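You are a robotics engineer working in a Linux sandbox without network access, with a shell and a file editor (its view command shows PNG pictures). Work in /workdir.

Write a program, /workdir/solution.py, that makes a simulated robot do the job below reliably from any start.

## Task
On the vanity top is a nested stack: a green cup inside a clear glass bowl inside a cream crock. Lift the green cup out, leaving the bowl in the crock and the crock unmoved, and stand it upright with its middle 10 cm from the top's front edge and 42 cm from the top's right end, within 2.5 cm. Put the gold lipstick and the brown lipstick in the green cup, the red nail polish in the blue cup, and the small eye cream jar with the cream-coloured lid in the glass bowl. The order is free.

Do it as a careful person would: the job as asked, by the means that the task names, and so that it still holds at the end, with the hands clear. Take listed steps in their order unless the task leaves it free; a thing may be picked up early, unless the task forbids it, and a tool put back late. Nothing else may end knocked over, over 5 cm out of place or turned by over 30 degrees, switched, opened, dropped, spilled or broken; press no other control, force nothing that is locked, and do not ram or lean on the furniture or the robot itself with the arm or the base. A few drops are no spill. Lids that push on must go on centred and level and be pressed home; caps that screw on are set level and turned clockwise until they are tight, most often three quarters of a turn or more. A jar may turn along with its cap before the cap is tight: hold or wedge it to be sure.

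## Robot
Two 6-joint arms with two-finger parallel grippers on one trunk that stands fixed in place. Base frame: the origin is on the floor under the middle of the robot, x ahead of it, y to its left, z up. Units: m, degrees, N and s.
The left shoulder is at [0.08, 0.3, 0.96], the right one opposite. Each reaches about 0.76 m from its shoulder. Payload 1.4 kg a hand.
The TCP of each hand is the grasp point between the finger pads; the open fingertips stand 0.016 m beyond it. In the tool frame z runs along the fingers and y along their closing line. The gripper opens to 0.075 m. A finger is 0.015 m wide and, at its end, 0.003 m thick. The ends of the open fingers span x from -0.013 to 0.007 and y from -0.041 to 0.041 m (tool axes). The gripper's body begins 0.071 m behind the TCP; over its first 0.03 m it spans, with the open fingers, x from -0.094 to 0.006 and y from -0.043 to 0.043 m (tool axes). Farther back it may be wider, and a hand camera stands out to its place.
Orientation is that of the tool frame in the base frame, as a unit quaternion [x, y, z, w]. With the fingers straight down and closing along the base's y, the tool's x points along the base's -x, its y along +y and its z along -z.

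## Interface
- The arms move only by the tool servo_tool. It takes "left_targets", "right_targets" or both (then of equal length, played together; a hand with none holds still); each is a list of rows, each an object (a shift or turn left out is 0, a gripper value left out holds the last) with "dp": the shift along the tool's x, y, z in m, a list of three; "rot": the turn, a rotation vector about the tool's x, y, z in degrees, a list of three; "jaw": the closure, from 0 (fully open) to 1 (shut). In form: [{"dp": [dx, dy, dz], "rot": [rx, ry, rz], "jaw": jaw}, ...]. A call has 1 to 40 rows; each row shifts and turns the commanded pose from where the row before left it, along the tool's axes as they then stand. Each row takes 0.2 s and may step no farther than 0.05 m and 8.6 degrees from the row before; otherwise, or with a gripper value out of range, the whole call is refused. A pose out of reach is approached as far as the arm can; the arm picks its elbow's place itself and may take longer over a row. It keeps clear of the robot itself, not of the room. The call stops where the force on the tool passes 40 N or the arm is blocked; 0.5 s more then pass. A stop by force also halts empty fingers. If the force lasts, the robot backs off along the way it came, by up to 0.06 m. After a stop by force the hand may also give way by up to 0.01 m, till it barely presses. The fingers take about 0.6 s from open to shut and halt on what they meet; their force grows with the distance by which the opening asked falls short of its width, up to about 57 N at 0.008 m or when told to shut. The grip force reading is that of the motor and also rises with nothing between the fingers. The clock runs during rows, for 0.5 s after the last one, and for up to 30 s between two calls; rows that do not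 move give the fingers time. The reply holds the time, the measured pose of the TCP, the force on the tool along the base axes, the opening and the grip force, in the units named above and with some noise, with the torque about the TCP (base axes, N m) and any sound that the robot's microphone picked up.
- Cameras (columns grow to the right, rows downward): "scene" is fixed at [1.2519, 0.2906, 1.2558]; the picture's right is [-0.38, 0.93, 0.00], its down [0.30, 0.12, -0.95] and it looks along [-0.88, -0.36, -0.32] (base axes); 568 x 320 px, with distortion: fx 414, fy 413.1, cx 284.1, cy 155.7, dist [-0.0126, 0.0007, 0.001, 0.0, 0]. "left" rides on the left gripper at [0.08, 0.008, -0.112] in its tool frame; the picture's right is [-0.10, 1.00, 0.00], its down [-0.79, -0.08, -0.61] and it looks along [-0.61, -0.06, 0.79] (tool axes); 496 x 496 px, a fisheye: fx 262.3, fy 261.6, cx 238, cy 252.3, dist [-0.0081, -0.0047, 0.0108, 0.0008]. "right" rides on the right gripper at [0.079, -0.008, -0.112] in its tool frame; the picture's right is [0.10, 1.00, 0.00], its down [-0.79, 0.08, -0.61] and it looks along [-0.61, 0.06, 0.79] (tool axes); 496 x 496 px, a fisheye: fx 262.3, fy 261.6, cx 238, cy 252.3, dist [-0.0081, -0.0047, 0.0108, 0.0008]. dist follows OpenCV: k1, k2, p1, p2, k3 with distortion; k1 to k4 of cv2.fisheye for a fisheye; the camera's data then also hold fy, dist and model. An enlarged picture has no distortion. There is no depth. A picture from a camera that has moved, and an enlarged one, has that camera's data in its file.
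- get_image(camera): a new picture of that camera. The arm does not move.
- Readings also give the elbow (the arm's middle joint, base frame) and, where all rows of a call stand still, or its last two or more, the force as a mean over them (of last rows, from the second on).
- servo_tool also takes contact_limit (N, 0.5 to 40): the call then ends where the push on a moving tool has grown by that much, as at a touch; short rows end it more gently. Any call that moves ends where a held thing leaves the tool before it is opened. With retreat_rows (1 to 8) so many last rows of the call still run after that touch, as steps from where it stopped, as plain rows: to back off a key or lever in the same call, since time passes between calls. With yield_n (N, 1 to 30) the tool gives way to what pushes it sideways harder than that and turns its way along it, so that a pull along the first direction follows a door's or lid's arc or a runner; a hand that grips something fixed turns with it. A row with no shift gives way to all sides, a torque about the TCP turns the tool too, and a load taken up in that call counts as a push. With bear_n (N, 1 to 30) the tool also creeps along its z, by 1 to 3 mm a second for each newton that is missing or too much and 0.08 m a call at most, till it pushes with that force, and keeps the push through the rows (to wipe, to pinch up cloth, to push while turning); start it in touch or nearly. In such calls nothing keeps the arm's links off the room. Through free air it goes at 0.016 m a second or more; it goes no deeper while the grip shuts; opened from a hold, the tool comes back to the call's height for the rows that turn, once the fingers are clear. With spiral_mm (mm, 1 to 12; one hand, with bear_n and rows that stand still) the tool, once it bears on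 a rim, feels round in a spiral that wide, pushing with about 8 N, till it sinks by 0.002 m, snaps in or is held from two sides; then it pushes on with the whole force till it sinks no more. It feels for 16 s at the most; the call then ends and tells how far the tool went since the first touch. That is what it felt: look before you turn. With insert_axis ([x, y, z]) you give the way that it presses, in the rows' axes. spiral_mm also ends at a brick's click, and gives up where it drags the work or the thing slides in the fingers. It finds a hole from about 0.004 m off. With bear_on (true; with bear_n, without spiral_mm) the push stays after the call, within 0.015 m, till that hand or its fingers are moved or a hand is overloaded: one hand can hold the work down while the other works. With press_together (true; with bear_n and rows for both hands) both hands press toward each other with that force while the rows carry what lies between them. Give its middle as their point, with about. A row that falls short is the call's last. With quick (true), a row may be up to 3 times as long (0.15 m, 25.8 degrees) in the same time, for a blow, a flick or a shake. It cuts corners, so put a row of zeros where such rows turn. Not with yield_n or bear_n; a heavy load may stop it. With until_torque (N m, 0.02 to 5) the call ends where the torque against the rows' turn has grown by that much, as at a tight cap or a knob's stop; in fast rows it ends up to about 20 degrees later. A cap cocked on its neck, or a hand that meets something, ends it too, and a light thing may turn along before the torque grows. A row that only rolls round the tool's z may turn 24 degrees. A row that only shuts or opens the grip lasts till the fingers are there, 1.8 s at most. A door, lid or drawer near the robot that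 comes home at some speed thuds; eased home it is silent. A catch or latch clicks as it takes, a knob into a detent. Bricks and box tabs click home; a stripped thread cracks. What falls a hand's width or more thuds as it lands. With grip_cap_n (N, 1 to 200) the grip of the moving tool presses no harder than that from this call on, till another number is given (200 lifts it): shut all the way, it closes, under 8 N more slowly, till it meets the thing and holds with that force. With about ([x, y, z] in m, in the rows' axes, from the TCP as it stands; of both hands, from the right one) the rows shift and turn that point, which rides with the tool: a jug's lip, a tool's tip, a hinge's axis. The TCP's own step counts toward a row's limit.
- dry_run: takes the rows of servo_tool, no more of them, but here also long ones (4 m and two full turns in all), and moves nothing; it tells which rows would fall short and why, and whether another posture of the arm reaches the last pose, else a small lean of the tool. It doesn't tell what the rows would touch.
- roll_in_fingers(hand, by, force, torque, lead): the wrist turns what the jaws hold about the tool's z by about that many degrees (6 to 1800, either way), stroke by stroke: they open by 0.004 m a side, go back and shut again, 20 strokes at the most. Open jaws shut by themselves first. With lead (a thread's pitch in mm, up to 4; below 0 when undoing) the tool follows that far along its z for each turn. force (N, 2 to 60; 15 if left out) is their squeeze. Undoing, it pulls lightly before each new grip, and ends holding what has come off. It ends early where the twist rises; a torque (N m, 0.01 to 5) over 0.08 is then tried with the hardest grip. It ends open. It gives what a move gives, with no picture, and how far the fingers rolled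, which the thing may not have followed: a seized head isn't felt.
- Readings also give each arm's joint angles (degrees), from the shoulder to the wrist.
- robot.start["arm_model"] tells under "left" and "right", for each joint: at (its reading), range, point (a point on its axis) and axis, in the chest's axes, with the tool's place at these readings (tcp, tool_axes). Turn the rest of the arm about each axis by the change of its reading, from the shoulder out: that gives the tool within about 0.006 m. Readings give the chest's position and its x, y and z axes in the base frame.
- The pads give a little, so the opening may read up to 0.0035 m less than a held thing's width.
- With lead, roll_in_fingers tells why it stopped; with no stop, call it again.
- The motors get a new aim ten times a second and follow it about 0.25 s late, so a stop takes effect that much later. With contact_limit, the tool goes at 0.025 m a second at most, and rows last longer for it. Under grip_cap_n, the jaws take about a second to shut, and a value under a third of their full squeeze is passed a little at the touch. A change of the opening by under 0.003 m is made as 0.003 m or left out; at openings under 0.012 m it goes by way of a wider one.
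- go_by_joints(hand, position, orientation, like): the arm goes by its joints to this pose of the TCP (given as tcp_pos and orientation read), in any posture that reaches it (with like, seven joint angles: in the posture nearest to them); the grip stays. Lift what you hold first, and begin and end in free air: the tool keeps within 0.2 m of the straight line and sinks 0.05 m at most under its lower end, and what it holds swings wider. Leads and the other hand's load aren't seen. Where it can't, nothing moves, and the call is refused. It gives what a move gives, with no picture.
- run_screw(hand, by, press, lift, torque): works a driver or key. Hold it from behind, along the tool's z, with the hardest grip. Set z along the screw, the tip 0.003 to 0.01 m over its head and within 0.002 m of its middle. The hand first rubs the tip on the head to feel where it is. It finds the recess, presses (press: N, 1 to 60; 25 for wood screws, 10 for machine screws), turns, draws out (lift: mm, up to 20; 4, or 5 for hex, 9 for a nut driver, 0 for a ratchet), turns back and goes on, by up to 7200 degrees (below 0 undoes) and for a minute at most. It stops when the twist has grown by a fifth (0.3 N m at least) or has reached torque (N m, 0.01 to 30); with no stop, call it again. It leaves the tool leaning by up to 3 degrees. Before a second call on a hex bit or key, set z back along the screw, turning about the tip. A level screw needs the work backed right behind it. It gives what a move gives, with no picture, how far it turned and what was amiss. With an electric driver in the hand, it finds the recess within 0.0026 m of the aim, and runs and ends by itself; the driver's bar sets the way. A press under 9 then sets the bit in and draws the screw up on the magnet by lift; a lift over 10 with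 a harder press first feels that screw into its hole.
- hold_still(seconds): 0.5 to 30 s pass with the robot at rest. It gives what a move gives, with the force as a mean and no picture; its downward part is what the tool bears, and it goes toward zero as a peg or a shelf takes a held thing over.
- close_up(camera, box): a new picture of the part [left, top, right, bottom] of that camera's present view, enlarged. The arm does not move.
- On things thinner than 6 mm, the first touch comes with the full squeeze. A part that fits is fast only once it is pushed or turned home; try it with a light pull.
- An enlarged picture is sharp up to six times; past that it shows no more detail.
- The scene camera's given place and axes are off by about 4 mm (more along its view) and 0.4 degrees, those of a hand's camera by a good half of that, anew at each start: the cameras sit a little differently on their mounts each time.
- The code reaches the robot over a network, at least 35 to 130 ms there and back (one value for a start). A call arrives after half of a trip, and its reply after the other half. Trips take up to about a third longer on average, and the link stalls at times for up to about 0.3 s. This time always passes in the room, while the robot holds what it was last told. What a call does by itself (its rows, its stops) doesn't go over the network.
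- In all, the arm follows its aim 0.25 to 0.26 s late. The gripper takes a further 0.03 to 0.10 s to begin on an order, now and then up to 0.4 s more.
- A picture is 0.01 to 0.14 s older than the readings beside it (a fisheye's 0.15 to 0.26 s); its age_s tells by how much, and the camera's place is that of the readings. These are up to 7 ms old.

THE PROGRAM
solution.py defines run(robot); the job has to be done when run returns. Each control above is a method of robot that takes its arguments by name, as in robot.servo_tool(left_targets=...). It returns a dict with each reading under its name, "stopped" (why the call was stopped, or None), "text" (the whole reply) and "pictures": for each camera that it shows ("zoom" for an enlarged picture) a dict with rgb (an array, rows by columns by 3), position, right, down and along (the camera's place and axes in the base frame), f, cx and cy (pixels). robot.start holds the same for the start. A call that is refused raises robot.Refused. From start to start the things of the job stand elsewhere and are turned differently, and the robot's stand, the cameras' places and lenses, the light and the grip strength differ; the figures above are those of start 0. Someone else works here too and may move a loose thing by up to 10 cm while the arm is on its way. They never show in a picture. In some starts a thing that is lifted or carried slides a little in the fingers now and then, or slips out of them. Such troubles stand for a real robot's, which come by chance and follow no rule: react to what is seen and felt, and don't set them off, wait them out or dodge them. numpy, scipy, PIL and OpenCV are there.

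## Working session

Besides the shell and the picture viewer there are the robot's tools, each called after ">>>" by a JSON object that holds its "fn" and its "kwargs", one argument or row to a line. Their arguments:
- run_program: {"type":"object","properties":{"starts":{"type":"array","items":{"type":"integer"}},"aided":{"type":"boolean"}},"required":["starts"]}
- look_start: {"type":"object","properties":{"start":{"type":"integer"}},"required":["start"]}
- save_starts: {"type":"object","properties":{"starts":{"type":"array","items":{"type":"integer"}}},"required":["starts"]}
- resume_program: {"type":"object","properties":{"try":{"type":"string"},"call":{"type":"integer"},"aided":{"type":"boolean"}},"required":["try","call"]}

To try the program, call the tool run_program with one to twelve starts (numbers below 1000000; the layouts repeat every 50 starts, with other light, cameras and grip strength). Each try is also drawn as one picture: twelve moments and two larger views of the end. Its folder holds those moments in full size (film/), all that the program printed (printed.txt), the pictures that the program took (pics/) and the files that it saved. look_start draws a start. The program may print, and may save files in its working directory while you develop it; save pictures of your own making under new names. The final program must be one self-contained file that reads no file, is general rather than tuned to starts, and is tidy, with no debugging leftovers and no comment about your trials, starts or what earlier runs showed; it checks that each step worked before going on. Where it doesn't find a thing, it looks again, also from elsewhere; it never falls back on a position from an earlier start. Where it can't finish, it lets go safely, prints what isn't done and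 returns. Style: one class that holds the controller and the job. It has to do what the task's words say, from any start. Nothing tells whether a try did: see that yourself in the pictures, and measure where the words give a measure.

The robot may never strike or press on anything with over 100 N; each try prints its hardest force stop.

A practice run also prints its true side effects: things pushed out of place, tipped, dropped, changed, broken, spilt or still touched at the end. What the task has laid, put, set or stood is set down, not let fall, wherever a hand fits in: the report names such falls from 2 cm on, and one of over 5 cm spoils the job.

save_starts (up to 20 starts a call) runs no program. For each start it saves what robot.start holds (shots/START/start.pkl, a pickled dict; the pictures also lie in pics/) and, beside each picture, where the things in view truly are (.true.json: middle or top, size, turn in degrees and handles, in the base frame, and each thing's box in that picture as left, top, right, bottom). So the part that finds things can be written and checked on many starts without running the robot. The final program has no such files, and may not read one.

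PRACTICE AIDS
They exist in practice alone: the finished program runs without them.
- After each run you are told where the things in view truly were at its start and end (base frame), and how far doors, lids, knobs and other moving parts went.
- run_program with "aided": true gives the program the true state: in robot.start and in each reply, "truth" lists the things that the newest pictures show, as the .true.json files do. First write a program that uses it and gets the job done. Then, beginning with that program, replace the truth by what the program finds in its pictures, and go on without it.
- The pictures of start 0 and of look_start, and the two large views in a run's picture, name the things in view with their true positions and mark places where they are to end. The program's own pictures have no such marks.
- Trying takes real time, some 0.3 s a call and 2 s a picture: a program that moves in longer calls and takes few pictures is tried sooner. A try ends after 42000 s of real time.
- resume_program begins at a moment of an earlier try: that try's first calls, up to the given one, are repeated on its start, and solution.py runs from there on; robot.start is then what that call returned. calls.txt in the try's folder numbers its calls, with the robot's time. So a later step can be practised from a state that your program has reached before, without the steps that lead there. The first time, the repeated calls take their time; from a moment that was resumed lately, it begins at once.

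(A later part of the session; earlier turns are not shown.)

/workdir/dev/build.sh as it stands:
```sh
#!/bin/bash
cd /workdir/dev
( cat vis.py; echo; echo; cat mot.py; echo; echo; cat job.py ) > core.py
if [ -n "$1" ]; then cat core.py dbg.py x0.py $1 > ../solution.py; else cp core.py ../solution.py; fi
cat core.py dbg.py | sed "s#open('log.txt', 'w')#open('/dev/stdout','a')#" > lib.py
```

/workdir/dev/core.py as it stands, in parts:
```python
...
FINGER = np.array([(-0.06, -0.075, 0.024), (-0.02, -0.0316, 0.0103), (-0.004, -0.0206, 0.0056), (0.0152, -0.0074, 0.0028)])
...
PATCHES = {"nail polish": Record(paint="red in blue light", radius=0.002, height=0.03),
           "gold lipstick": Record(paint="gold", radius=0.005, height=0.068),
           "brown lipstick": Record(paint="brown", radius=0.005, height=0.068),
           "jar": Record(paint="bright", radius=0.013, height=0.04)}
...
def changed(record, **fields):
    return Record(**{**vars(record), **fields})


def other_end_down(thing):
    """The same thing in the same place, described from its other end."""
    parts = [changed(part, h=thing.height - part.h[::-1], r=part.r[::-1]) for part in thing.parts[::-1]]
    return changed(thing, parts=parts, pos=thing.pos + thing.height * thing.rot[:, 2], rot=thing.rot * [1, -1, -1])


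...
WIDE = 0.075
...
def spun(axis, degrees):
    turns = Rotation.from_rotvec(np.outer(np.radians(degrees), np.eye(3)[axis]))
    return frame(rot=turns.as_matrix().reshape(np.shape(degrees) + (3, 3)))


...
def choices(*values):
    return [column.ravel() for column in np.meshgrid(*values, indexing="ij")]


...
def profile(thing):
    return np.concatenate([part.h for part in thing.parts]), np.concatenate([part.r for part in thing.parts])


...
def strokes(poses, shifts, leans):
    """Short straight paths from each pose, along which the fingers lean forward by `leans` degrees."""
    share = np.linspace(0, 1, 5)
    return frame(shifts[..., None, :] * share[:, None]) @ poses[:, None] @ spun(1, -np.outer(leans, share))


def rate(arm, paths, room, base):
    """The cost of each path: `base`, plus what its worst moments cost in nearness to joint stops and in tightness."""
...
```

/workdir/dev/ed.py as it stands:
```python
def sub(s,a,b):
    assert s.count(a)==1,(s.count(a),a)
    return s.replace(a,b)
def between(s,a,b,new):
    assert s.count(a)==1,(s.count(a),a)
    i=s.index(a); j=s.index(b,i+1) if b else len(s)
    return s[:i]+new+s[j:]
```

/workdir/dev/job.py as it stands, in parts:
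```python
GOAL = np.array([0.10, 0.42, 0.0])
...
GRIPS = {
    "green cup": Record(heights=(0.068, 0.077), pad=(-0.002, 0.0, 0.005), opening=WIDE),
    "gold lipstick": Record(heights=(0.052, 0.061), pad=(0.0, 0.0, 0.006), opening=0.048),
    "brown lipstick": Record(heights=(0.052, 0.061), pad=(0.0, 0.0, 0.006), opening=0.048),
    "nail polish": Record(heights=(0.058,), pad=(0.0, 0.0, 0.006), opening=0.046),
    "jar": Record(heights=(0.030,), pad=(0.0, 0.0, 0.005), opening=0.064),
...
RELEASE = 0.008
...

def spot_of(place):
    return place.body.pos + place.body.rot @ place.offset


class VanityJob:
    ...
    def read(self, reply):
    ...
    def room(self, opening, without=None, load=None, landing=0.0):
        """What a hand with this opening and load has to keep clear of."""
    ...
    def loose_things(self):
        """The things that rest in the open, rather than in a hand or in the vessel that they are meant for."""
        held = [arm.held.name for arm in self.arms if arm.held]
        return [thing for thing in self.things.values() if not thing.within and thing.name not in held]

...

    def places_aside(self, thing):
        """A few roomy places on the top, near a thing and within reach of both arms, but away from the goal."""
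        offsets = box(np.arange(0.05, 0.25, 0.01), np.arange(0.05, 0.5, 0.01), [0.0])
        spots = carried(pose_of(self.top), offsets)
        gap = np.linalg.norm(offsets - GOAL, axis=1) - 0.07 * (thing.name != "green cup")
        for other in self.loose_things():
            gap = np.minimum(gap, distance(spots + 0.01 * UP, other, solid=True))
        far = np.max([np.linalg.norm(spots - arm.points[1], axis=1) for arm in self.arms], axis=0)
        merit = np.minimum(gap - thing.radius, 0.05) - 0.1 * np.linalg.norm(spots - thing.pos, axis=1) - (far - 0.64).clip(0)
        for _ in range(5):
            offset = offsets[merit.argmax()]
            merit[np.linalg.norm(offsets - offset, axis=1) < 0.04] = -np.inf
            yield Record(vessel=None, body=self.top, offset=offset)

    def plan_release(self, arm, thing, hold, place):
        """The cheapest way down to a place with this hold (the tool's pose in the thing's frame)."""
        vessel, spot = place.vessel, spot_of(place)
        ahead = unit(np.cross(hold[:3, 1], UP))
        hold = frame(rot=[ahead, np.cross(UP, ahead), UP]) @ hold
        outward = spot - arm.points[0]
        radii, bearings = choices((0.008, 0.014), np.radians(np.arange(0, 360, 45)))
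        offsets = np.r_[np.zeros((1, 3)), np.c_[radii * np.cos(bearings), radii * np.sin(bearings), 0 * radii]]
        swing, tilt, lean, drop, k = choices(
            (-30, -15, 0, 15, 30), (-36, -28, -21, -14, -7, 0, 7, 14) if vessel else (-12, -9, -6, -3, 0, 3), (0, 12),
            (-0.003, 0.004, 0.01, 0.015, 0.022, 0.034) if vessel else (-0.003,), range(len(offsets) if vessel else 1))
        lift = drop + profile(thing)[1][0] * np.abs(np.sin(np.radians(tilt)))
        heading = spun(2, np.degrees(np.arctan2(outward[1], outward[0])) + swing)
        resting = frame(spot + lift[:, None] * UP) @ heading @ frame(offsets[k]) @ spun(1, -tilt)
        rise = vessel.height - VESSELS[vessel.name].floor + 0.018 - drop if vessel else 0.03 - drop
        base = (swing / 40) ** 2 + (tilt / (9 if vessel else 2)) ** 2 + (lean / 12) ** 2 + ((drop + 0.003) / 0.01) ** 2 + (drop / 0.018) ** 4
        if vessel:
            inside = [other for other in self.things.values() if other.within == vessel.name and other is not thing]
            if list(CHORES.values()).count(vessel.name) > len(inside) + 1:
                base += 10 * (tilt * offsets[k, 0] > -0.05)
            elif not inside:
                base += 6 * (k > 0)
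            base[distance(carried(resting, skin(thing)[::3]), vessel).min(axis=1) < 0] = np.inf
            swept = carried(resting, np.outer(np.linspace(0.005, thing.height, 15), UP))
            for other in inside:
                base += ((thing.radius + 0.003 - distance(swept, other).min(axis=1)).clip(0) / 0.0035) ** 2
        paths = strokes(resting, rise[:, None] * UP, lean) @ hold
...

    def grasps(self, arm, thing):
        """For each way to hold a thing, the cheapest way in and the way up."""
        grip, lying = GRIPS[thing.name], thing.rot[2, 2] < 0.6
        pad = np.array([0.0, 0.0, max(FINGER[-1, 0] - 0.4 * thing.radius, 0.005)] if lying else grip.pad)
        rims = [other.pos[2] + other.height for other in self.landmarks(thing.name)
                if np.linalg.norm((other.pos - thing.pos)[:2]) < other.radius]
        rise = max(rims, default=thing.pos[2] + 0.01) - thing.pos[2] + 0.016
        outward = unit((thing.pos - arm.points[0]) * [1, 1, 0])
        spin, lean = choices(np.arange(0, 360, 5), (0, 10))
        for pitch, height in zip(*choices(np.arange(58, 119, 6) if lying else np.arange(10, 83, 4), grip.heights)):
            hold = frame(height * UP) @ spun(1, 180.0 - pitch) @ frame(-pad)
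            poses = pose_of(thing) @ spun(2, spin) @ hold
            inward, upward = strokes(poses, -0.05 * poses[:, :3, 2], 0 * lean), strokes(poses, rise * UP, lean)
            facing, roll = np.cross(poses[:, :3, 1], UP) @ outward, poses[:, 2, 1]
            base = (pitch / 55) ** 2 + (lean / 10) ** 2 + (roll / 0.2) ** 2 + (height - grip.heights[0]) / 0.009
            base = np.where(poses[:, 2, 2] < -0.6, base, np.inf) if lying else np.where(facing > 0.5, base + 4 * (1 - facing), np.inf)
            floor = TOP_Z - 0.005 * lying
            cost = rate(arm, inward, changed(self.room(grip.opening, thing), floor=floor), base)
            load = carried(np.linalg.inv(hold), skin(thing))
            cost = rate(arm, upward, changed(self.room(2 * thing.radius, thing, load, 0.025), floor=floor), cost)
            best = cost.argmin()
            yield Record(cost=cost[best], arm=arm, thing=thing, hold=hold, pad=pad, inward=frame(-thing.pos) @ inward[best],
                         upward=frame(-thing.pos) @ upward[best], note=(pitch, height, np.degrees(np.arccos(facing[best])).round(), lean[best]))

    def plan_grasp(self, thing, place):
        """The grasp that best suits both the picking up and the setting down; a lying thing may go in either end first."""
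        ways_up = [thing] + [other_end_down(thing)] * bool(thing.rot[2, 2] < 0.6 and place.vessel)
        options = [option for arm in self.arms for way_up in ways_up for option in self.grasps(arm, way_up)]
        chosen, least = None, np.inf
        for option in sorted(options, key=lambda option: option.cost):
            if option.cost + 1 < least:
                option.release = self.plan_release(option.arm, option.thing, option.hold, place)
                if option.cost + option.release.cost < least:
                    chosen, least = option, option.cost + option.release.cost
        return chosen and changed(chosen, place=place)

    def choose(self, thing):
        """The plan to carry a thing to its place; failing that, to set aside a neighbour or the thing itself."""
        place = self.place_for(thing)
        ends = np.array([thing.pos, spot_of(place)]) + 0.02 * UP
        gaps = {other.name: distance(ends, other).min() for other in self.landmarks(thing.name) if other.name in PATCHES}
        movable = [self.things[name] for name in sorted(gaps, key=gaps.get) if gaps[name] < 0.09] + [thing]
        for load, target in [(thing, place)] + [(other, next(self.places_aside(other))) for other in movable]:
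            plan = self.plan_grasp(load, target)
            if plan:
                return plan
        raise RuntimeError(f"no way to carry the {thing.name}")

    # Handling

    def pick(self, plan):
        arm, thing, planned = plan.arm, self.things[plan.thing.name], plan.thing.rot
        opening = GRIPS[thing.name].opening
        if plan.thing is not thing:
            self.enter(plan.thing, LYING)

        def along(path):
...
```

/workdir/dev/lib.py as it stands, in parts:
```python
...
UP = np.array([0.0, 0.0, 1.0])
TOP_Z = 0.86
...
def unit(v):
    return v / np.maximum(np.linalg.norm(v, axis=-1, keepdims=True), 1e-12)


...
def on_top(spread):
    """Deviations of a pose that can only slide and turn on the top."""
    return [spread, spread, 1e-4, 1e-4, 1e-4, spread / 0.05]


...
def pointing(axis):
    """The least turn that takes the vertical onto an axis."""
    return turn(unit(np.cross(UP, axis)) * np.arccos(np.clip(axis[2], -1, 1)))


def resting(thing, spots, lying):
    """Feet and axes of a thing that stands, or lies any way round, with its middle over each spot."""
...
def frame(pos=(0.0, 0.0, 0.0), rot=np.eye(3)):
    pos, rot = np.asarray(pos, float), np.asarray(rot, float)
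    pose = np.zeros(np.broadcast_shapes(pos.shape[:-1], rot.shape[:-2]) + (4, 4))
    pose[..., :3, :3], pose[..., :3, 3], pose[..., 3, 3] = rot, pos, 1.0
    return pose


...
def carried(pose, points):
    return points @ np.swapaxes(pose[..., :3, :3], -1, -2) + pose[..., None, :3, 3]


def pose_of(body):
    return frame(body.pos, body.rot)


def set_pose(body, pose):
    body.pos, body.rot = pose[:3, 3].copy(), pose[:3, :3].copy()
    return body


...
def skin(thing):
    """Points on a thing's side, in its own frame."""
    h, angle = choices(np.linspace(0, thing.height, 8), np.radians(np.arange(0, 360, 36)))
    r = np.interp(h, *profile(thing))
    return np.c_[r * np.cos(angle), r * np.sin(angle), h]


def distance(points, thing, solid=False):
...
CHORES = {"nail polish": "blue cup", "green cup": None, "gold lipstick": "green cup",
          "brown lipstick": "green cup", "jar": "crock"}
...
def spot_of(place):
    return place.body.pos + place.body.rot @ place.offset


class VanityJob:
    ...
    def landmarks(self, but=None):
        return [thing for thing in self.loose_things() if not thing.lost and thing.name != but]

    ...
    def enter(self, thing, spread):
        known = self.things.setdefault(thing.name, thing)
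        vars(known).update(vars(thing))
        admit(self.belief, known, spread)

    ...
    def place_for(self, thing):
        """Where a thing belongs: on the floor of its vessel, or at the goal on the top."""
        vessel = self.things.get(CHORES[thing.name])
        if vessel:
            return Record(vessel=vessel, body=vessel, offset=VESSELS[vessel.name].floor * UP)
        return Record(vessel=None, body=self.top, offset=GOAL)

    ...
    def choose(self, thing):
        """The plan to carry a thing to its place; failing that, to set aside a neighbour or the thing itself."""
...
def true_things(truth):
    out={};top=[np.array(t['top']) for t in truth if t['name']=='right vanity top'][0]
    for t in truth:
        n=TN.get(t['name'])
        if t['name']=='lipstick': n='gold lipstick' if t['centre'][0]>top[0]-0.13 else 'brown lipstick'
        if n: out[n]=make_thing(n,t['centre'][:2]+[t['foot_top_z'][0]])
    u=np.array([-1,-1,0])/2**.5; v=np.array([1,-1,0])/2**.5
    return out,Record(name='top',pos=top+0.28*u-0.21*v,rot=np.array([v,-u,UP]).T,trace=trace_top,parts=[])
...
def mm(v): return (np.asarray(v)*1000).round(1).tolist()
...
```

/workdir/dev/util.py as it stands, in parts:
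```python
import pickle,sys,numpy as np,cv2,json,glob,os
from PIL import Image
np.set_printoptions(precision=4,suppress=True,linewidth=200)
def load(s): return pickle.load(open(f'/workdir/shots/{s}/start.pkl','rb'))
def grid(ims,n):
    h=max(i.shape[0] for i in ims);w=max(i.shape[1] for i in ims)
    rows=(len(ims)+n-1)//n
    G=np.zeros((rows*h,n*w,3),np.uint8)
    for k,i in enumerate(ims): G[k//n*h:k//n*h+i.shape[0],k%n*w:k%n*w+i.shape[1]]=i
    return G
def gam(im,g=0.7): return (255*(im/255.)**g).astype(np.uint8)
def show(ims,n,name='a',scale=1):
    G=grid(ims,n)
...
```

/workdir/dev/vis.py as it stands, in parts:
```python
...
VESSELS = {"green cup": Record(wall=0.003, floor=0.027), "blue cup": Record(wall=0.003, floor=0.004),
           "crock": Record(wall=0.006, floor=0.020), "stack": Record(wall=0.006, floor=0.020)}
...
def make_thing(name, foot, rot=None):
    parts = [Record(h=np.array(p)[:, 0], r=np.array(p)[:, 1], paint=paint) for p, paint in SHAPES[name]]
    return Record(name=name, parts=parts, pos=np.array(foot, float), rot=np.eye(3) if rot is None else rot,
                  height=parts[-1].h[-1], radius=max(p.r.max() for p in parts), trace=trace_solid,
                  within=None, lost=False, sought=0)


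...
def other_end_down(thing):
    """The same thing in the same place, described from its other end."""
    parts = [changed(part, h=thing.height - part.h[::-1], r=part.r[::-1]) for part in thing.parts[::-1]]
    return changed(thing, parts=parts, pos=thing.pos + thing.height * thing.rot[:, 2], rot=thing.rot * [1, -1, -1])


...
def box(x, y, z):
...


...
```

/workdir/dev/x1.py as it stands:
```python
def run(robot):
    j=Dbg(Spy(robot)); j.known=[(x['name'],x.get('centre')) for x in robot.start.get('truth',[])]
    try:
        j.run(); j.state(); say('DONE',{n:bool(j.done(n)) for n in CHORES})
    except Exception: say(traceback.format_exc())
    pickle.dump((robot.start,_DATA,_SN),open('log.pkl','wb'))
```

```bash
cd /workdir/dev && cat > l2.py <<'E'
# statistics of plans for lying things: l2.py name n seed
from lib import *
from util import load
import os,sys,json,glob
name,n,seed=sys.argv[1],int(sys.argv[2]),int(sys.argv[3]); rng=np.random.default_rng(seed)
for it in range(n):
    s=[0,0,1,2,10][it%5]
    st=load(s); j=VanityJob(Record(start=st)); T,top=true_things(json.load(open(glob.glob(f'/workdir/shots/{s}/pics/*scene.true.json')[0]))['things'])
    j.top=top
    for t in T.values(): j.enter(t,on_top(0.002))
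    for m in CHORES:
        if m==name: break
        th=j.things[m]; pl=j.place_for(th); th.pos=spot_of(pl)
        if pl.vessel:
            if m=='gold lipstick': th.pos=th.pos+[-0.008,0,0]; th.rot=pointing(unit(np.array([-0.014,0,0.068])))
            th.within=pl.vessel.name; th.seat=np.linalg.inv(pose_of(pl.vessel))@pose_of(th)
    th=j.things[name]; home=th.pos.copy(); goal=spot_of(j.place_for(th))
    while True:
        mid=home+(goal-home)*rng.uniform(0,0.8)*[1,1,0]+np.r_[rng.normal(0,0.04,2),0]; p=resting(th,mid[None],True); k=rng.integers(24)
        th.pos,th.rot=p.feet[k],pointing(p.axes[k]); pts=carried(pose_of(th),skin(th)); loc=(pts-top.pos)@top.rot
        if loc[:,:2].min()>0.005 and all(distance(pts,o,solid=True).min()>0 for o in j.landmarks(name)): break
    gap=min(distance(pts,o,solid=True).min() for o in j.landmarks(name))
    out=f'{s} mid {mm(mid[:2])} yaw {k*15} gap {gap*1000:.0f}:'; t0=time.time()
    for step in range(4):
        try: p=j.choose(th)
        except RuntimeError as e: out+=' NONE'; break
        direct=p.place.vessel is not None
        out+=f' [{p.thing.name[:5]} {"in" if direct else "aside"} {p.arm.name[0]} {p.cost:.0f} {np.array(p.note).tolist()} {p.release.cost:.0f} {np.hstack(p.release.note).tolist()}]'
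        if direct: break
        t=j.things[p.thing.name]; hold=p.hold; ahead=unit(np.cross(hold[:3,1],UP))
        vars(t).update(vars(p.thing)); P=frame(spot_of(p.place))@p.release.path[0]@np.linalg.inv(p.hold); set_pose(t,P); t.pos[2]+=0.003
        if t.rot[2,2]>0.9: t.rot=np.eye(3); t.pos[2]=TOP_Z
    print(out,round(time.time()-t0),'s',flush=True)
E
export OMP_NUM_THREADS=1 OPENBLAS_NUM_THREADS=1; (timeout 500 python l2.py "brown lipstick" 15 0 > /tmp/a.txt &  timeout 500 python l2.py "nail polish" 15 0 > /tmp/b.txt; wait); cat /tmp/a.txt; echo; cat /tmp/b.txt
```

```text
0 mid [551.4, 51.7] yaw 15 gap 29: [jar aside r 2 [38.0, 0.03, 3.0, 0.0] 1 [0.0, 0.0, 0.0, -0.003, 0.0]] NONE 4 s
0 mid [543.7, 17.4] yaw 0 gap 4: [jar aside l 5 [42.0, 0.03, 41.0, 0.0] 1 [0.0, 0.0, 0.0, -0.003, 0.0]] [jar aside r 1 [22.0, 0.03, 1.0, 0.0] 1 [0.0, 0.0, 0.0, -0.003, 0.0]] NONE 6 s
1 mid [476.2, 3.6] yaw 90 gap 55: [brown in l 9 [58.0, 0.061, 129.0, 0.0] 7 [15.0, 0.0, 12.0, 0.01, 9.0]] 3 s
2 mid [539.0, -42.4] yaw 240 gap 13: [jar aside l 2 [38.0, 0.03, 4.0, 0.0] 1 [0.0, 0.0, 0.0, -0.003, 0.0]] [brown in l 47 [94.0, 0.061, 88.0, 10.0] 13 [15.0, -7.0, 0.0, 0.022, 1.0]] 4 s
10 mid [561.3, 34.7] yaw 135 gap 11: [jar aside r 3 [50.0, 0.03, 4.0, 0.0] 1 [0.0, 0.0, 0.0, -0.003, 0.0]] [jar aside l 2 [50.0, 0.03, 1.0, 0.0] 1 [0.0, 0.0, 0.0, -0.003, 0.0]] [jar aside l 2 [50.0, 0.03, 11.0, 0.0] 1 [0.0, 0.0, 0.0, -0.003, 0.0]] [jar aside l 2 [46.0, 0.03, 2.0, 0.0] 1 [0.0, 0.0, 0.0, -0.003, 0.0]] 7 s
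0 mid [580.5, 30.6] yaw 105 gap 39: [jar aside r 2 [38.0, 0.03, 2.0, 0.0] 1 [0.0, 0.0, 0.0, -0.003, 0.0]] NONE 3 s
0 mid [563.2, 40.2] yaw 315 gap 39: [jar aside r 2 [38.0, 0.03, 2.0, 0.0] 1 [0.0, 0.0, 0.0, -0.003, 0.0]] NONE 3 s
1 mid [641.3, 41.4] yaw 285 gap 12: [jar aside l 2 [46.0, 0.03, 1.0, 0.0] 1 [0.0, 0.0, 0.0, -0.003, 0.0]] NONE 2 s
2 mid [516.8, -82.7] yaw 270 gap 1: [jar aside l 5 [42.0, 0.03, 19.0, 0.0] 1 [0.0, 0.0, 0.0, -0.003, 0.0]] [brown in r 18 [94.0, 0.061, 69.0, 10.0] 13 [0.0, -7.0, 0.0, 0.022, 10.0]] 4 s
10 mid [630.9, 78.7] yaw 315 gap 14: [jar aside r 3 [50.0, 0.03, 1.0, 0.0] 1 [0.0, 0.0, 0.0, -0.003, 0.0]] NONE 2 s
0 mid [582.7, 65.1] yaw 165 gap 36: NONE 1 s
0 mid [555.6, 79.6] yaw 330 gap 55: NONE 2 s
1 mid [629.0, 150.1] yaw 300 gap 22: NONE 2 s
2 mid [439.1, -91.5] yaw 330 gap 33: [brown in r 8 [64.0, 0.061, 125.0, 0.0] 9 [-15.0, 0.0, 12.0, 0.015, 9.0]] 5 s
10 mid [587.9, -6.9] yaw 330 gap 22: [jar aside l 2 [46.0, 0.03, 4.0, 0.0] 1 [0.0, 0.0, 0.0, -0.003, 0.0]] [jar aside r 2 [34.0, 0.03, 1.0, 0.0] 1 [0.0, 0.0, 0.0, -0.003, 0.0]] NONE 7 s

0 mid [446.4, -131.1] yaw 15 gap 41: [brown aside r 1 [26.0, 0.052, 1.0, 0.0] 1 [0.0, 0.0, 0.0, -0.003, 0.0]] NONE 8 s
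0 mid [483.5, -114.7] yaw 0 gap 29: [brown aside r 1 [26.0, 0.052, 4.0, 0.0] 0 [0.0, 0.0, 0.0, -0.003, 0.0]] [brown aside r 1 [14.0, 0.052, 0.0, 0.0] 1 [0.0, 0.0, 0.0, -0.003, 0.0]] [brown aside r 1 [26.0, 0.052, 1.0, 0.0] 0 [0.0, 0.0, 0.0, -0.003, 0.0]] [brown aside r 1 [14.0, 0.052, 2.0, 0.0] 1 [0.0, 0.0, 0.0, -0.003, 0.0]] 14 s
1 mid [489.4, -113.6] yaw 180 gap 28: [brown aside r 1 [30.0, 0.052, 2.0, 0.0] 0 [0.0, 0.0, 0.0, -0.003, 0.0]] NONE 4 s
2 mid [338.8, -149.7] yaw 90 gap 56: [nail  in r 10 [58.0, 0.058, 67.0, 0.0] 13 [0.0, -14.0, 0.0, 0.01, 0.0]] 3 s
10 mid [493.6, -50.4] yaw 135 gap 39: [nail  in r 5 [58.0, 0.058, 109.0, 0.0] 13 [0.0, -14.0, 0.0, 0.01, 0.0]] 2 s
0 mid [393.4, -143.1] yaw 15 gap 56: NONE 3 s
0 mid [489.8, -61.0] yaw 315 gap 11: [brown aside r 1 [26.0, 0.052, 1.0, 0.0] 0 [0.0, 0.0, 0.0, -0.003, 0.0]] [nail  in r 6 [58.0, 0.058, 110.0, 0.0] 43 [0.0, -7.0, 0.0, 0.022, 0.0]] 5 s
1 mid [409.2, -47.1] yaw 15 gap 29: NONE 3 s
2 mid [439.2, -155.1] yaw 165 gap 30: [brown aside r 1 [18.0, 0.052, 0.0, 0.0] 0 [0.0, 0.0, 0.0, -0.003, 0.0]] NONE 4 s
10 mid [521.9, -84.8] yaw 300 gap 10: [brown aside r 1 [42.0, 0.052, 1.0, 0.0] 1 [-15.0, 0.0, 0.0, -0.003, 0.0]] [nail  in r 14 [58.0, 0.058, 99.0, 0.0] 43 [0.0, -7.0, 0.0, 0.022, 0.0]] 5 s
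0 mid [445.5, -174.0] yaw 270 gap 30: [nail  in r 6 [58.0, 0.058, 112.0, 0.0] 13 [0.0, -14.0, 0.0, 0.01, 0.0]] 2 s
0 mid [452.1, -156.8] yaw 330 gap 5: [nail  in r 15 [58.0, 0.058, 133.0, 10.0] 43 [0.0, -7.0, 0.0, 0.022, 0.0]] 1 s
1 mid [489.2, -97.9] yaw 15 gap 49: [brown aside r 1 [30.0, 0.052, 2.0, 0.0] 0 [0.0, 0.0, 0.0, -0.003, 0.0]] [brown aside r 1 [18.0, 0.052, 3.0, 0.0] 1 [0.0, 0.0, 0.0, -0.003, 0.0]] [brown aside r 1 [26.0, 0.052, 0.0, 0.0] 0 [0.0, 0.0, 0.0, -0.003, 0.0]] [brown aside r 1 [18.0, 0.052, 3.0, 0.0] 1 [0.0, 0.0, 0.0, -0.003, 0.0]] 16 s
2 mid [452.1, -174.5] yaw 345 gap 17: [brown aside r 1 [18.0, 0.052, 0.0, 0.0] 0 [0.0, 0.0, 0.0, -0.003, 0.0]] [brown aside r 1 [10.0, 0.052, 2.0, 0.0] 0 [0.0, 0.0, 0.0, -0.003, 0.0]] [brown aside r 1 [18.0, 0.052, 2.0, 0.0] 0 [0.0, 0.0, 0.0, -0.003, 0.0]] [brown aside r 1 [10.0, 0.052, 2.0, 0.0] 0 [0.0, 0.0, 0.0, -0.003, 0.0]] 11 s
10 mid [528.2, -105.0] yaw 45 gap 16: NONE 1 s
```

```bash
cd /workdir/dev && cp job.py job_v019.py && cat > /tmp/e.py <<'E'
import sys; sys.path.insert(0,'/workdir/dev')
from ed import *
s=open('job.py').read()
s=between(s,"    def grasps(self, arm, thing):","    def plan_grasp(",'''    def grasps(self, arm, thing, anywhere):
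        """For each way to hold a thing, the cheapest way in and the way up; a lying thing swivels as the fingers shut."""
        grip, lying = GRIPS[thing.name], lies(thing)
        pad = np.array([0.0, 0.0, max(FINGER[-1, 0] - 0.4 * thing.radius, 0.005)] if lying else grip.pad)
        rims = [other.pos[2] + other.height for other in self.landmarks(thing.name)
                if np.linalg.norm((other.pos - thing.pos)[:2]) < other.radius]
        rise = max(rims, default=thing.pos[2] + 0.01) - thing.pos[2] + 0.016
        outward = unit((thing.pos - arm.points[0]) * [1, 1, 0])
        spin, lean, swivel = choices(np.arange(0, 360, 5), (0, 10), (-25, 0, 25) if lying else (0,))
        heights = thing.height * np.array([0.8, 0.5, 0.2]) if anywhere else grip.heights
        for pitch, height in zip(*choices(np.arange(50, 141, 10) if lying else np.arange(10, 83, 4), heights)):
            hold = frame(height * UP) @ spun(1, 180.0 - pitch) @ frame(-pad)
            poses = pose_of(thing) @ spun(2, spin) @ hold @ spun(2, swivel)
            inward, upward = strokes(poses, -0.05 * poses[:, :3, 2], 0 * lean), strokes(poses, rise * UP, lean)
            facing, roll = np.cross(poses[:, :3, 1], UP) @ outward, poses[:, 2, 1]
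            base = (pitch / 55) ** 2 + (lean / 10) ** 2 + (roll / 0.2) ** 2 + (swivel / 8) ** 2 + abs(height - heights[0]) / 0.009
            base = np.where(poses[:, 2, 2] < -0.5, base, np.inf) if lying else np.where(facing > 0.5, base + 4 * (1 - facing), np.inf)
            floor = TOP_Z - 0.005 * lying
            cost = rate(arm, inward, changed(self.room(grip.opening, thing), floor=floor), base)
            load = carried(np.linalg.inv(hold), skin(thing))
            cost = rate(arm, upward, changed(self.room(2 * thing.radius, thing, load, 0.025), floor=floor), cost)
            best = cost.argmin()
            yield Record(cost=cost[best], arm=arm, thing=thing, hold=hold, pad=pad, swivel=swivel[best], inward=frame(-thing.pos) @ inward[best],
                         upward=frame(-thing.pos) @ upward[best], note=(pitch, height, np.degrees(np.arcsin(roll[best])).round(), swivel[best], lean[best]))

''')
s=sub(s,"def spot_of(place):",'''def lies(thing):
    return thing.rot[2, 2] < 0.6


def spot_of(place):''')
s=sub(s,"for option in self.grasps(arm, way_up)]","for option in self.grasps(arm, way_up, False)]")
open('job.py','w').write(s)
E
python /tmp/e.py; ./build.sh x1.py; cat > l3.py <<'E'
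exec(open('l2.py').read().split("    out=f'{s} mid")[0]+'''
    if len(sys.argv)>4:
        for m in list(j.things):
            if m in PATCHES and m!=name and not j.things[m].within: del j.things[m]
    o=[x for arm in j.arms for w in (th,other_end_down(th)) for x in j.grasps(arm,w,True)]; o.sort(key=lambda x:x.cost)
    print(s,mm(mid[:2]),k*15,round(gap*1000),sum(np.isfinite(x.cost) for x in o),[(x.arm.name[0],round(x.cost),np.round(x.note,3).tolist()) for x in o[:2] if np.isfinite(x.cost)],flush=True)
''')
E
export OMP_NUM_THREADS=1 OPENBLAS_NUM_THREADS=1; time (timeout 500 python l3.py "brown lipstick" 20 0 c > /tmp/a.txt &  timeout 500 python l3.py "nail polish" 20 0 c > /tmp/b.txt; wait); cat /tmp/a.txt; echo; cat /tmp/b.txt
```

```text
0 [551.4, 51.7] 15 29 38 [('l', 10, [130.0, 0.058, -0.0, 0.0, 0.0]), ('l', 11, [140.0, 0.058, -0.0, 0.0, 0.0])]
0 [543.7, 17.4] 0 4 28 [('l', 10, [130.0, 0.058, 0.0, 0.0, 0.0]), ('r', 10, [130.0, 0.058, 0.0, 0.0, 0.0])]
1 [476.2, 3.6] 90 55 77 [('l', 8, [50.0, 0.058, -0.0, 0.0, 0.0]), ('l', 8, [60.0, 0.058, -0.0, 0.0, 0.0])]
2 [539.0, -42.4] 240 13 44 [('r', 18, [110.0, 0.036, -10.0, 0.0, 0.0]), ('r', 19, [120.0, 0.058, -10.0, 0.0, 0.0])]
10 [561.3, 34.7] 135 11 29 [('l', 11, [130.0, 0.058, -0.0, 0.0, 0.0]), ('l', 11, [140.0, 0.058, -0.0, 0.0, 0.0])]
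0 [580.5, 30.6] 105 39 21 [('l', 12, [140.0, 0.058, 0.0, 0.0, 0.0]), ('l', 14, [140.0, 0.036, 0.0, 0.0, 0.0])]
0 [563.2, 40.2] 315 39 27 [('l', 10, [130.0, 0.058, -0.0, 0.0, 0.0]), ('l', 11, [140.0, 0.058, -0.0, 0.0, 0.0])]
1 [641.3, 41.4] 285 12 9 [('l', 26, [140.0, 0.058, 10.0, 0.0, 10.0]), ('l', 27, [140.0, 0.015, 5.0, 0.0, 0.0])]
2 [516.8, -82.7] 270 1 26 [('r', 13, [100.0, 0.058, -10.0, 0.0, 0.0]), ('l', 15, [140.0, 0.036, -0.0, 0.0, 0.0])]
10 [630.9, 78.7] 315 14 10 [('l', 11, [140.0, 0.058, -0.0, 0.0, 0.0]), ('l', 14, [140.0, 0.036, -0.0, 0.0, 0.0])]
0 [582.7, 65.1] 165 36 18 [('l', 11, [140.0, 0.058, -0.0, 0.0, 0.0]), ('l', 12, [130.0, 0.036, -0.0, 0.0, 0.0])]
0 [555.6, 79.6] 330 55 22 [('l', 9, [120.0, 0.058, 0.0, 0.0, 0.0]), ('l', 10, [130.0, 0.058, 0.0, 0.0, 0.0])]
1 [629.0, 150.1] 300 22 21 [('l', 14, [140.0, 0.036, 0.0, 0.0, 0.0]), ('l', 16, [130.0, 0.015, 0.0, 0.0, 0.0])]
2 [439.1, -91.5] 330 33 55 [('r', 6, [70.0, 0.058, -0.0, 0.0, 0.0]), ('r', 6, [80.0, 0.058, -0.0, 0.0, 0.0])]
10 [587.9, -6.9] 330 22 29 [('l', 11, [140.0, 0.058, 0.0, 0.0, 0.0]), ('l', 12, [130.0, 0.058, 0.0, 0.0, 0.0])]
0 [603.3, 135.9] 15 4 15 [('l', 15, [130.0, 0.036, -0.0, 0.0, 0.0]), ('l', 16, [140.0, 0.036, -0.0, 0.0, 0.0])]
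0 [577.6, 8.2] 105 23 18 [('l', 13, [140.0, 0.058, 0.0, 0.0, 0.0]), ('l', 14, [140.0, 0.036, 0.0, 0.0, 0.0])]
1 [661.2, 78.8] 75 13 0 []
2 [539.4, -74.0] 240 12 2 [('r', 35, [120.0, 0.058, -11.0, 25.0, 0.0]), ('r', 54, [130.0, 0.058, -13.0, 25.0, 0.0])]
10 [646.5, 105.7] 45 17 14 [('l', 26, [130.0, 0.058, -8.0, 25.0, 0.0]), ('l', 28, [130.0, 0.036, -3.0, 25.0, 10.0])]

0 [446.4, -131.1] 15 41 58 [('r', 7, [100.0, 0.056, -10.0, 0.0, 0.0]), ('l', 8, [50.0, 0.056, 5.0, 0.0, 0.0])]
0 [483.5, -114.7] 0 29 46 [('r', 9, [110.0, 0.056, -10.0, 0.0, 0.0]), ('r', 9, [120.0, 0.056, -5.0, 0.0, 0.0])]
1 [489.4, -113.6] 180 28 38 [('r', 12, [120.0, 0.056, -10.0, 0.0, 0.0]), ('r', 13, [130.0, 0.014, -0.0, 0.0, 0.0])]
2 [338.8, -149.7] 90 56 73 [('r', 4, [80.0, 0.056, -0.0, 0.0, 0.0]), ('r', 4, [90.0, 0.056, -0.0, 0.0, 0.0])]
10 [493.6, -50.4] 135 39 48 [('r', 5, [50.0, 0.056, -5.0, 0.0, 0.0]), ('r', 5, [60.0, 0.056, -5.0, 0.0, 0.0])]
0 [393.4, -143.1] 15 56 68 [('r', 6, [100.0, 0.056, -5.0, 0.0, 0.0]), ('r', 6, [110.0, 0.056, -0.0, 0.0, 0.0])]
0 [489.8, -61.0] 315 11 53 [('r', 5, [50.0, 0.056, -0.0, 0.0, 0.0]), ('r', 6, [60.0, 0.056, -0.0, 0.0, 0.0])]
1 [409.2, -47.1] 15 29 66 [('l', 5, [50.0, 0.056, 0.0, 0.0, 0.0]), ('l', 5, [60.0, 0.056, 0.0, 0.0, 0.0])]
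2 [439.2, -155.1] 165 30 52 [('r', 11, [110.0, 0.056, -10.0, 0.0, 0.0]), ('l', 11, [140.0, 0.056, -5.0, 0.0, 0.0])]
10 [521.9, -84.8] 300 10 43 [('r', 9, [90.0, 0.056, -10.0, 0.0, 0.0]), ('r', 10, [80.0, 0.056, -10.0, 0.0, 0.0])]
0 [445.5, -174.0] 270 30 76 [('r', 6, [90.0, 0.056, -5.0, 0.0, 0.0]), ('r', 6, [50.0, 0.056, 5.0, 0.0, 0.0])]
0 [452.1, -156.8] 330 5 41 [('r', 11, [130.0, 0.056, 0.0, 0.0, 0.0]), ('r', 11, [120.0, 0.035, 0.0, 0.0, 0.0])]
1 [489.2, -97.9] 15 49 52 [('l', 7, [50.0, 0.056, 0.0, 0.0, 0.0]), ('r', 7, [110.0, 0.056, -5.0, 0.0, 0.0])]
2 [452.1, -174.5] 345 17 39 [('r', 14, [130.0, 0.014, -0.0, 0.0, 0.0]), ('l', 14, [130.0, 0.014, -0.0, 0.0, 0.0])]
10 [528.2, -105.0] 45 16 31 [('r', 21, [140.0, 0.014, -10.0, 0.0, 0.0]), ('r', 26, [130.0, 0.014, -15.0, 0.0, 0.0])]
0 [450.1, -116.7] 180 32 49 [('r', 10, [120.0, 0.035, -0.0, 0.0, 0.0]), ('r', 10, [140.0, 0.056, -0.0, 0.0, 0.0])]
0 [447.3, -209.5] 345 6 37 [('r', 12, [130.0, 0.035, -0.0, 0.0, 0.0]), ('r', 14, [120.0, 0.014, -0.0, 0.0, 0.0])]
1 [461.2, -54.7] 285 4 67 [('r', 7, [100.0, 0.056, 5.0, 0.0, 0.0]), ('l', 7, [120.0, 0.056, 0.0, 0.0, 0.0])]
2 [498.3, -169.8] 225 7 11 [('r', 25, [100.0, 0.014, -17.0, -25.0, 0.0]), ('r', 26, [110.0, 0.035, -16.0, -25.0, 0.0])]
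10 [455.4, -51.4] 120 63 72 [('r', 6, [80.0, 0.056, -5.0, 0.0, 0.0]), ('r', 6, [90.0, 0.056, -5.0, 0.0, 0.0])]
real	0m49.727s
user	1m28.929s
sys	0m0.193s
```

```bash
cd /workdir/dev && cat > /tmp/e.py <<'E'
import sys; sys.path.insert(0,'/workdir/dev')
from ed import *
v=open('vis.py').read()
v=sub(v,"within=None, lost=False, sought=0)","within=None, inverted=False, lost=False, sought=0)")
v=sub(v,"""    return changed(thing, parts=parts, pos=thing.pos + thing.height * thing.rot[:, 2], rot=thing.rot * [1, -1, -1])""",
"""    return changed(thing, parts=parts, inverted=not thing.inverted,
                   pos=thing.pos + thing.height * thing.rot[:, 2], rot=thing.rot * [1, -1, -1])""")
open('vis.py','w').write(v)
s=open('job.py').read()
s=between(s,"    def places_aside(self, thing):","    def grasps(",'''    def places_aside(self, thing):
        """A few roomy places on the top, near the robot and away from the goal."""
        offsets = box(np.arange(0.07, 0.25, 0.01), np.arange(0.07, 0.5, 0.01), [0.0])
        spots = carried(pose_of(self.top), offsets)
        gap = np.linalg.norm(offsets - GOAL, axis=1) - 0.07 * (thing.name != "green cup")
        for other in self.loose_things():
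            if other is not thing or not lies(thing):
                gap = np.minimum(gap, distance(spots + 0.01 * UP, other, solid=True))
        far = np.mean([np.linalg.norm(spots - arm.points[1], axis=1) for arm in self.arms], axis=0)
        merit = np.minimum(gap - thing.radius, 0.06) - 0.4 * far
        for _ in range(4):
            offset = offsets[merit.argmax()]
            merit[np.linalg.norm(offsets - offset, axis=1) < 0.04] = -np.inf
            yield Record(vessel=None, body=self.top, offset=offset)

    def plan_release(self, arm, thing, hold, place):
        """The cheapest way down to a place with this hold (the tool's pose in the thing's frame)."""
        vessel, spot = place.vessel, spot_of(place)
        ahead = unit(np.cross(hold[:3, 1], UP))
        hold = frame(rot=[ahead, np.cross(UP, ahead), UP]) @ hold
        outward = spot - arm.points[0]
        radii, bearings = choices((0.008, 0.014), np.radians(np.arange(0, 360, 45)))
        offsets = np.r_[np.zeros((1, 3)), np.c_[radii * np.cos(bearings), radii * np.sin(bearings), 0 * radii]]
        tilts = [-36, -28, -21, -14, -7, 0, 7, 14] if vessel else [-12, -9, -6, -3, 0, 3] * (not thing.inverted)
        if thing.name in PATCHES and (not vessel or vessel.radius > thing.height):
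            tilts.append(-90)
        swing, tilt, lean, drop, k = choices(
            (-30, -15, 0, 15, 30), tilts, (0, 12),
            (-0.003, 0.004, 0.01, 0.015, 0.022, 0.034) if vessel else (-0.003,), range(len(offsets) if vessel else 1))
        flat = tilt == -90
        lift = drop + np.where(flat, thing.radius, profile(thing)[1][0] * np.abs(np.sin(np.radians(tilt))))
        heading = spun(2, np.degrees(np.arctan2(outward[1], outward[0])) + swing)
        feet = offsets[k] - np.outer(flat, [thing.height / 2, 0.0, 0.0])
        resting = frame(spot + lift[:, None] * UP) @ heading @ frame(feet) @ spun(1, -tilt)
        rise = vessel.height - VESSELS[vessel.name].floor + 0.018 - drop if vessel else 0.03 - drop
        base = np.where(flat, 20.0, (tilt / (9 if vessel else 2)) ** 2)
        base += (swing / 40) ** 2 + (lean / 12) ** 2 + ((drop + 0.003) / 0.01) ** 2 + (drop / 0.018) ** 4
        if vessel:
            inside = [other for other in self.things.values() if other.within == vessel.name and other.name != thing.name]
            if list(CHORES.values()).count(vessel.name) > len(inside) + 1:
                base += 10 * (tilt * offsets[k, 0] > -0.05)
            elif not inside:
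                base += 6 * (k > 0)
            base[distance(carried(resting, skin(thing)[::3]), vessel).min(axis=1) < 0] = np.inf
            swept = carried(resting, np.outer(np.linspace(0.005, thing.height, 15), UP))
            for other in inside:
                base += ((thing.radius + 0.003 - distance(swept, other).min(axis=1)).clip(0) / 0.0035) ** 2
        paths = strokes(resting, rise[:, None] * UP, lean) @ hold
        width = 2 * np.interp(hold[2, 3], *profile(thing))
        room = self.room(min(width + RELEASE, WIDE), thing, carried(np.linalg.inv(hold), skin(thing)), 0.025)
        cost = rate(arm, paths, changed(room, floor=TOP_Z - 0.008 * (-90 in tilts)), base)
        best = cost.argmin()
        return Record(cost=cost[best], path=frame(-spot) @ paths[best], foot=resting[best, :3, 3] - spot, touches=drop[best] < 0, note=(swing[best], tilt[best], lean[best], drop[best], k[best]))

''')
s=between(s,"    def plan_grasp(","    # Handling",'''    def plan_grasp(self, thing, place):
        """The grasp that best suits both the picking up and the setting down; a lying thing may go either end first."""
        ways_up = [thing] + [other_end_down(thing)] * lies(thing)
        anywhere = lies(thing) and (not place.vessel or place.vessel.radius > thing.height)
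        options = [option for arm in self.arms for way_up in ways_up for option in self.grasps(arm, way_up, anywhere)]
        chosen, least = None, 60.0 if lies(thing) else np.inf
        for option in sorted(options, key=lambda option: option.cost):
            if option.cost + 1 < least:
                option.release = self.plan_release(option.arm, option.thing, option.hold, place)
                if option.cost + option.release.cost < least:
                    chosen, least = option, option.cost + option.release.cost
        return chosen and changed(chosen, place=place)

    def choose(self, thing):
        """The plan to carry a thing to its place; failing that, to set aside what hinders the green cup, or the thing."""
        place = self.place_for(thing)
        ends = np.array([thing.pos, spot_of(place)]) + 0.02 * UP
        gaps = {other.name: distance(ends, other).min() for other in self.landmarks() if other.name in PATCHES}
        movable = [self.things[name] for name in sorted(gaps, key=gaps.get) if gaps[name] < 0.09 and not place.vessel]
        asides = [(load, aside) for load in movable + [thing] for aside in itertools.islice(self.places_aside(load), 2)]
        for load, target in [(thing, place)] + asides:
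            plan = self.plan_grasp(load, target)
            if plan:
                return plan
        raise RuntimeError(f"no way to carry the {thing.name}")

''')
open('job.py','w').write(s)
l=open('l2.py').read()
l=sub(l,"    gap=min(","""    for m in list(j.things):
        if m in PATCHES and m!=name and not j.things[m].within and len(sys.argv)>4: del j.things[m]
    gap=min(""")
open('l2.py','w').write(l)
E
python /tmp/e.py; ./build.sh x1.py; export OMP_NUM_THREADS=1 OPENBLAS_NUM_THREADS=1; time (timeout 570 python l2.py "brown lipstick" 20 0 c > /tmp/a.txt &  timeout 570 python l2.py "nail polish" 20 0 c > /tmp/b.txt; wait); cat /tmp/a.txt /tmp/b.txt | sed 's/\.0\b//g; s/, / /g'
```

```text
Traceback (most recent call last):
  File "/workdir/dev/l2.py", line 27, in <module>
    try: p=j.choose(th)
           ~~~~~~~~^^^^
  File "/workdir/dev/lib.py", line 1330, in choose
    plan = self.plan_grasp(load, target)
  File "/workdir/dev/lib.py", line 1311, in plan_grasp
    ways_up = [thing] + [other_end_down(thing)] * lies(thing)
                        ~~~~~~~~~~~~~~~~~~~~~~~~^~~~~~~~~~~~~
TypeError: can't multiply sequence by non-int of type 'numpy.bool'
Traceback (most recent call last):
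  File "/workdir/dev/l2.py", line 27, in <module>
    try: p=j.choose(th)
           ~~~~~~~~^^^^
  File "/workdir/dev/lib.py", line 1330, in choose
    plan = self.plan_grasp(load, target)
  File "/workdir/dev/lib.py", line 1311, in plan_grasp
    ways_up = [thing] + [other_end_down(thing)] * lies(thing)
                        ~~~~~~~~~~~~~~~~~~~~~~~~^~~~~~~~~~~~~
TypeError: can't multiply sequence by non-int of type 'numpy.bool'

real	0m0.428s
user	0m0.737s
sys	0m0.074s
```

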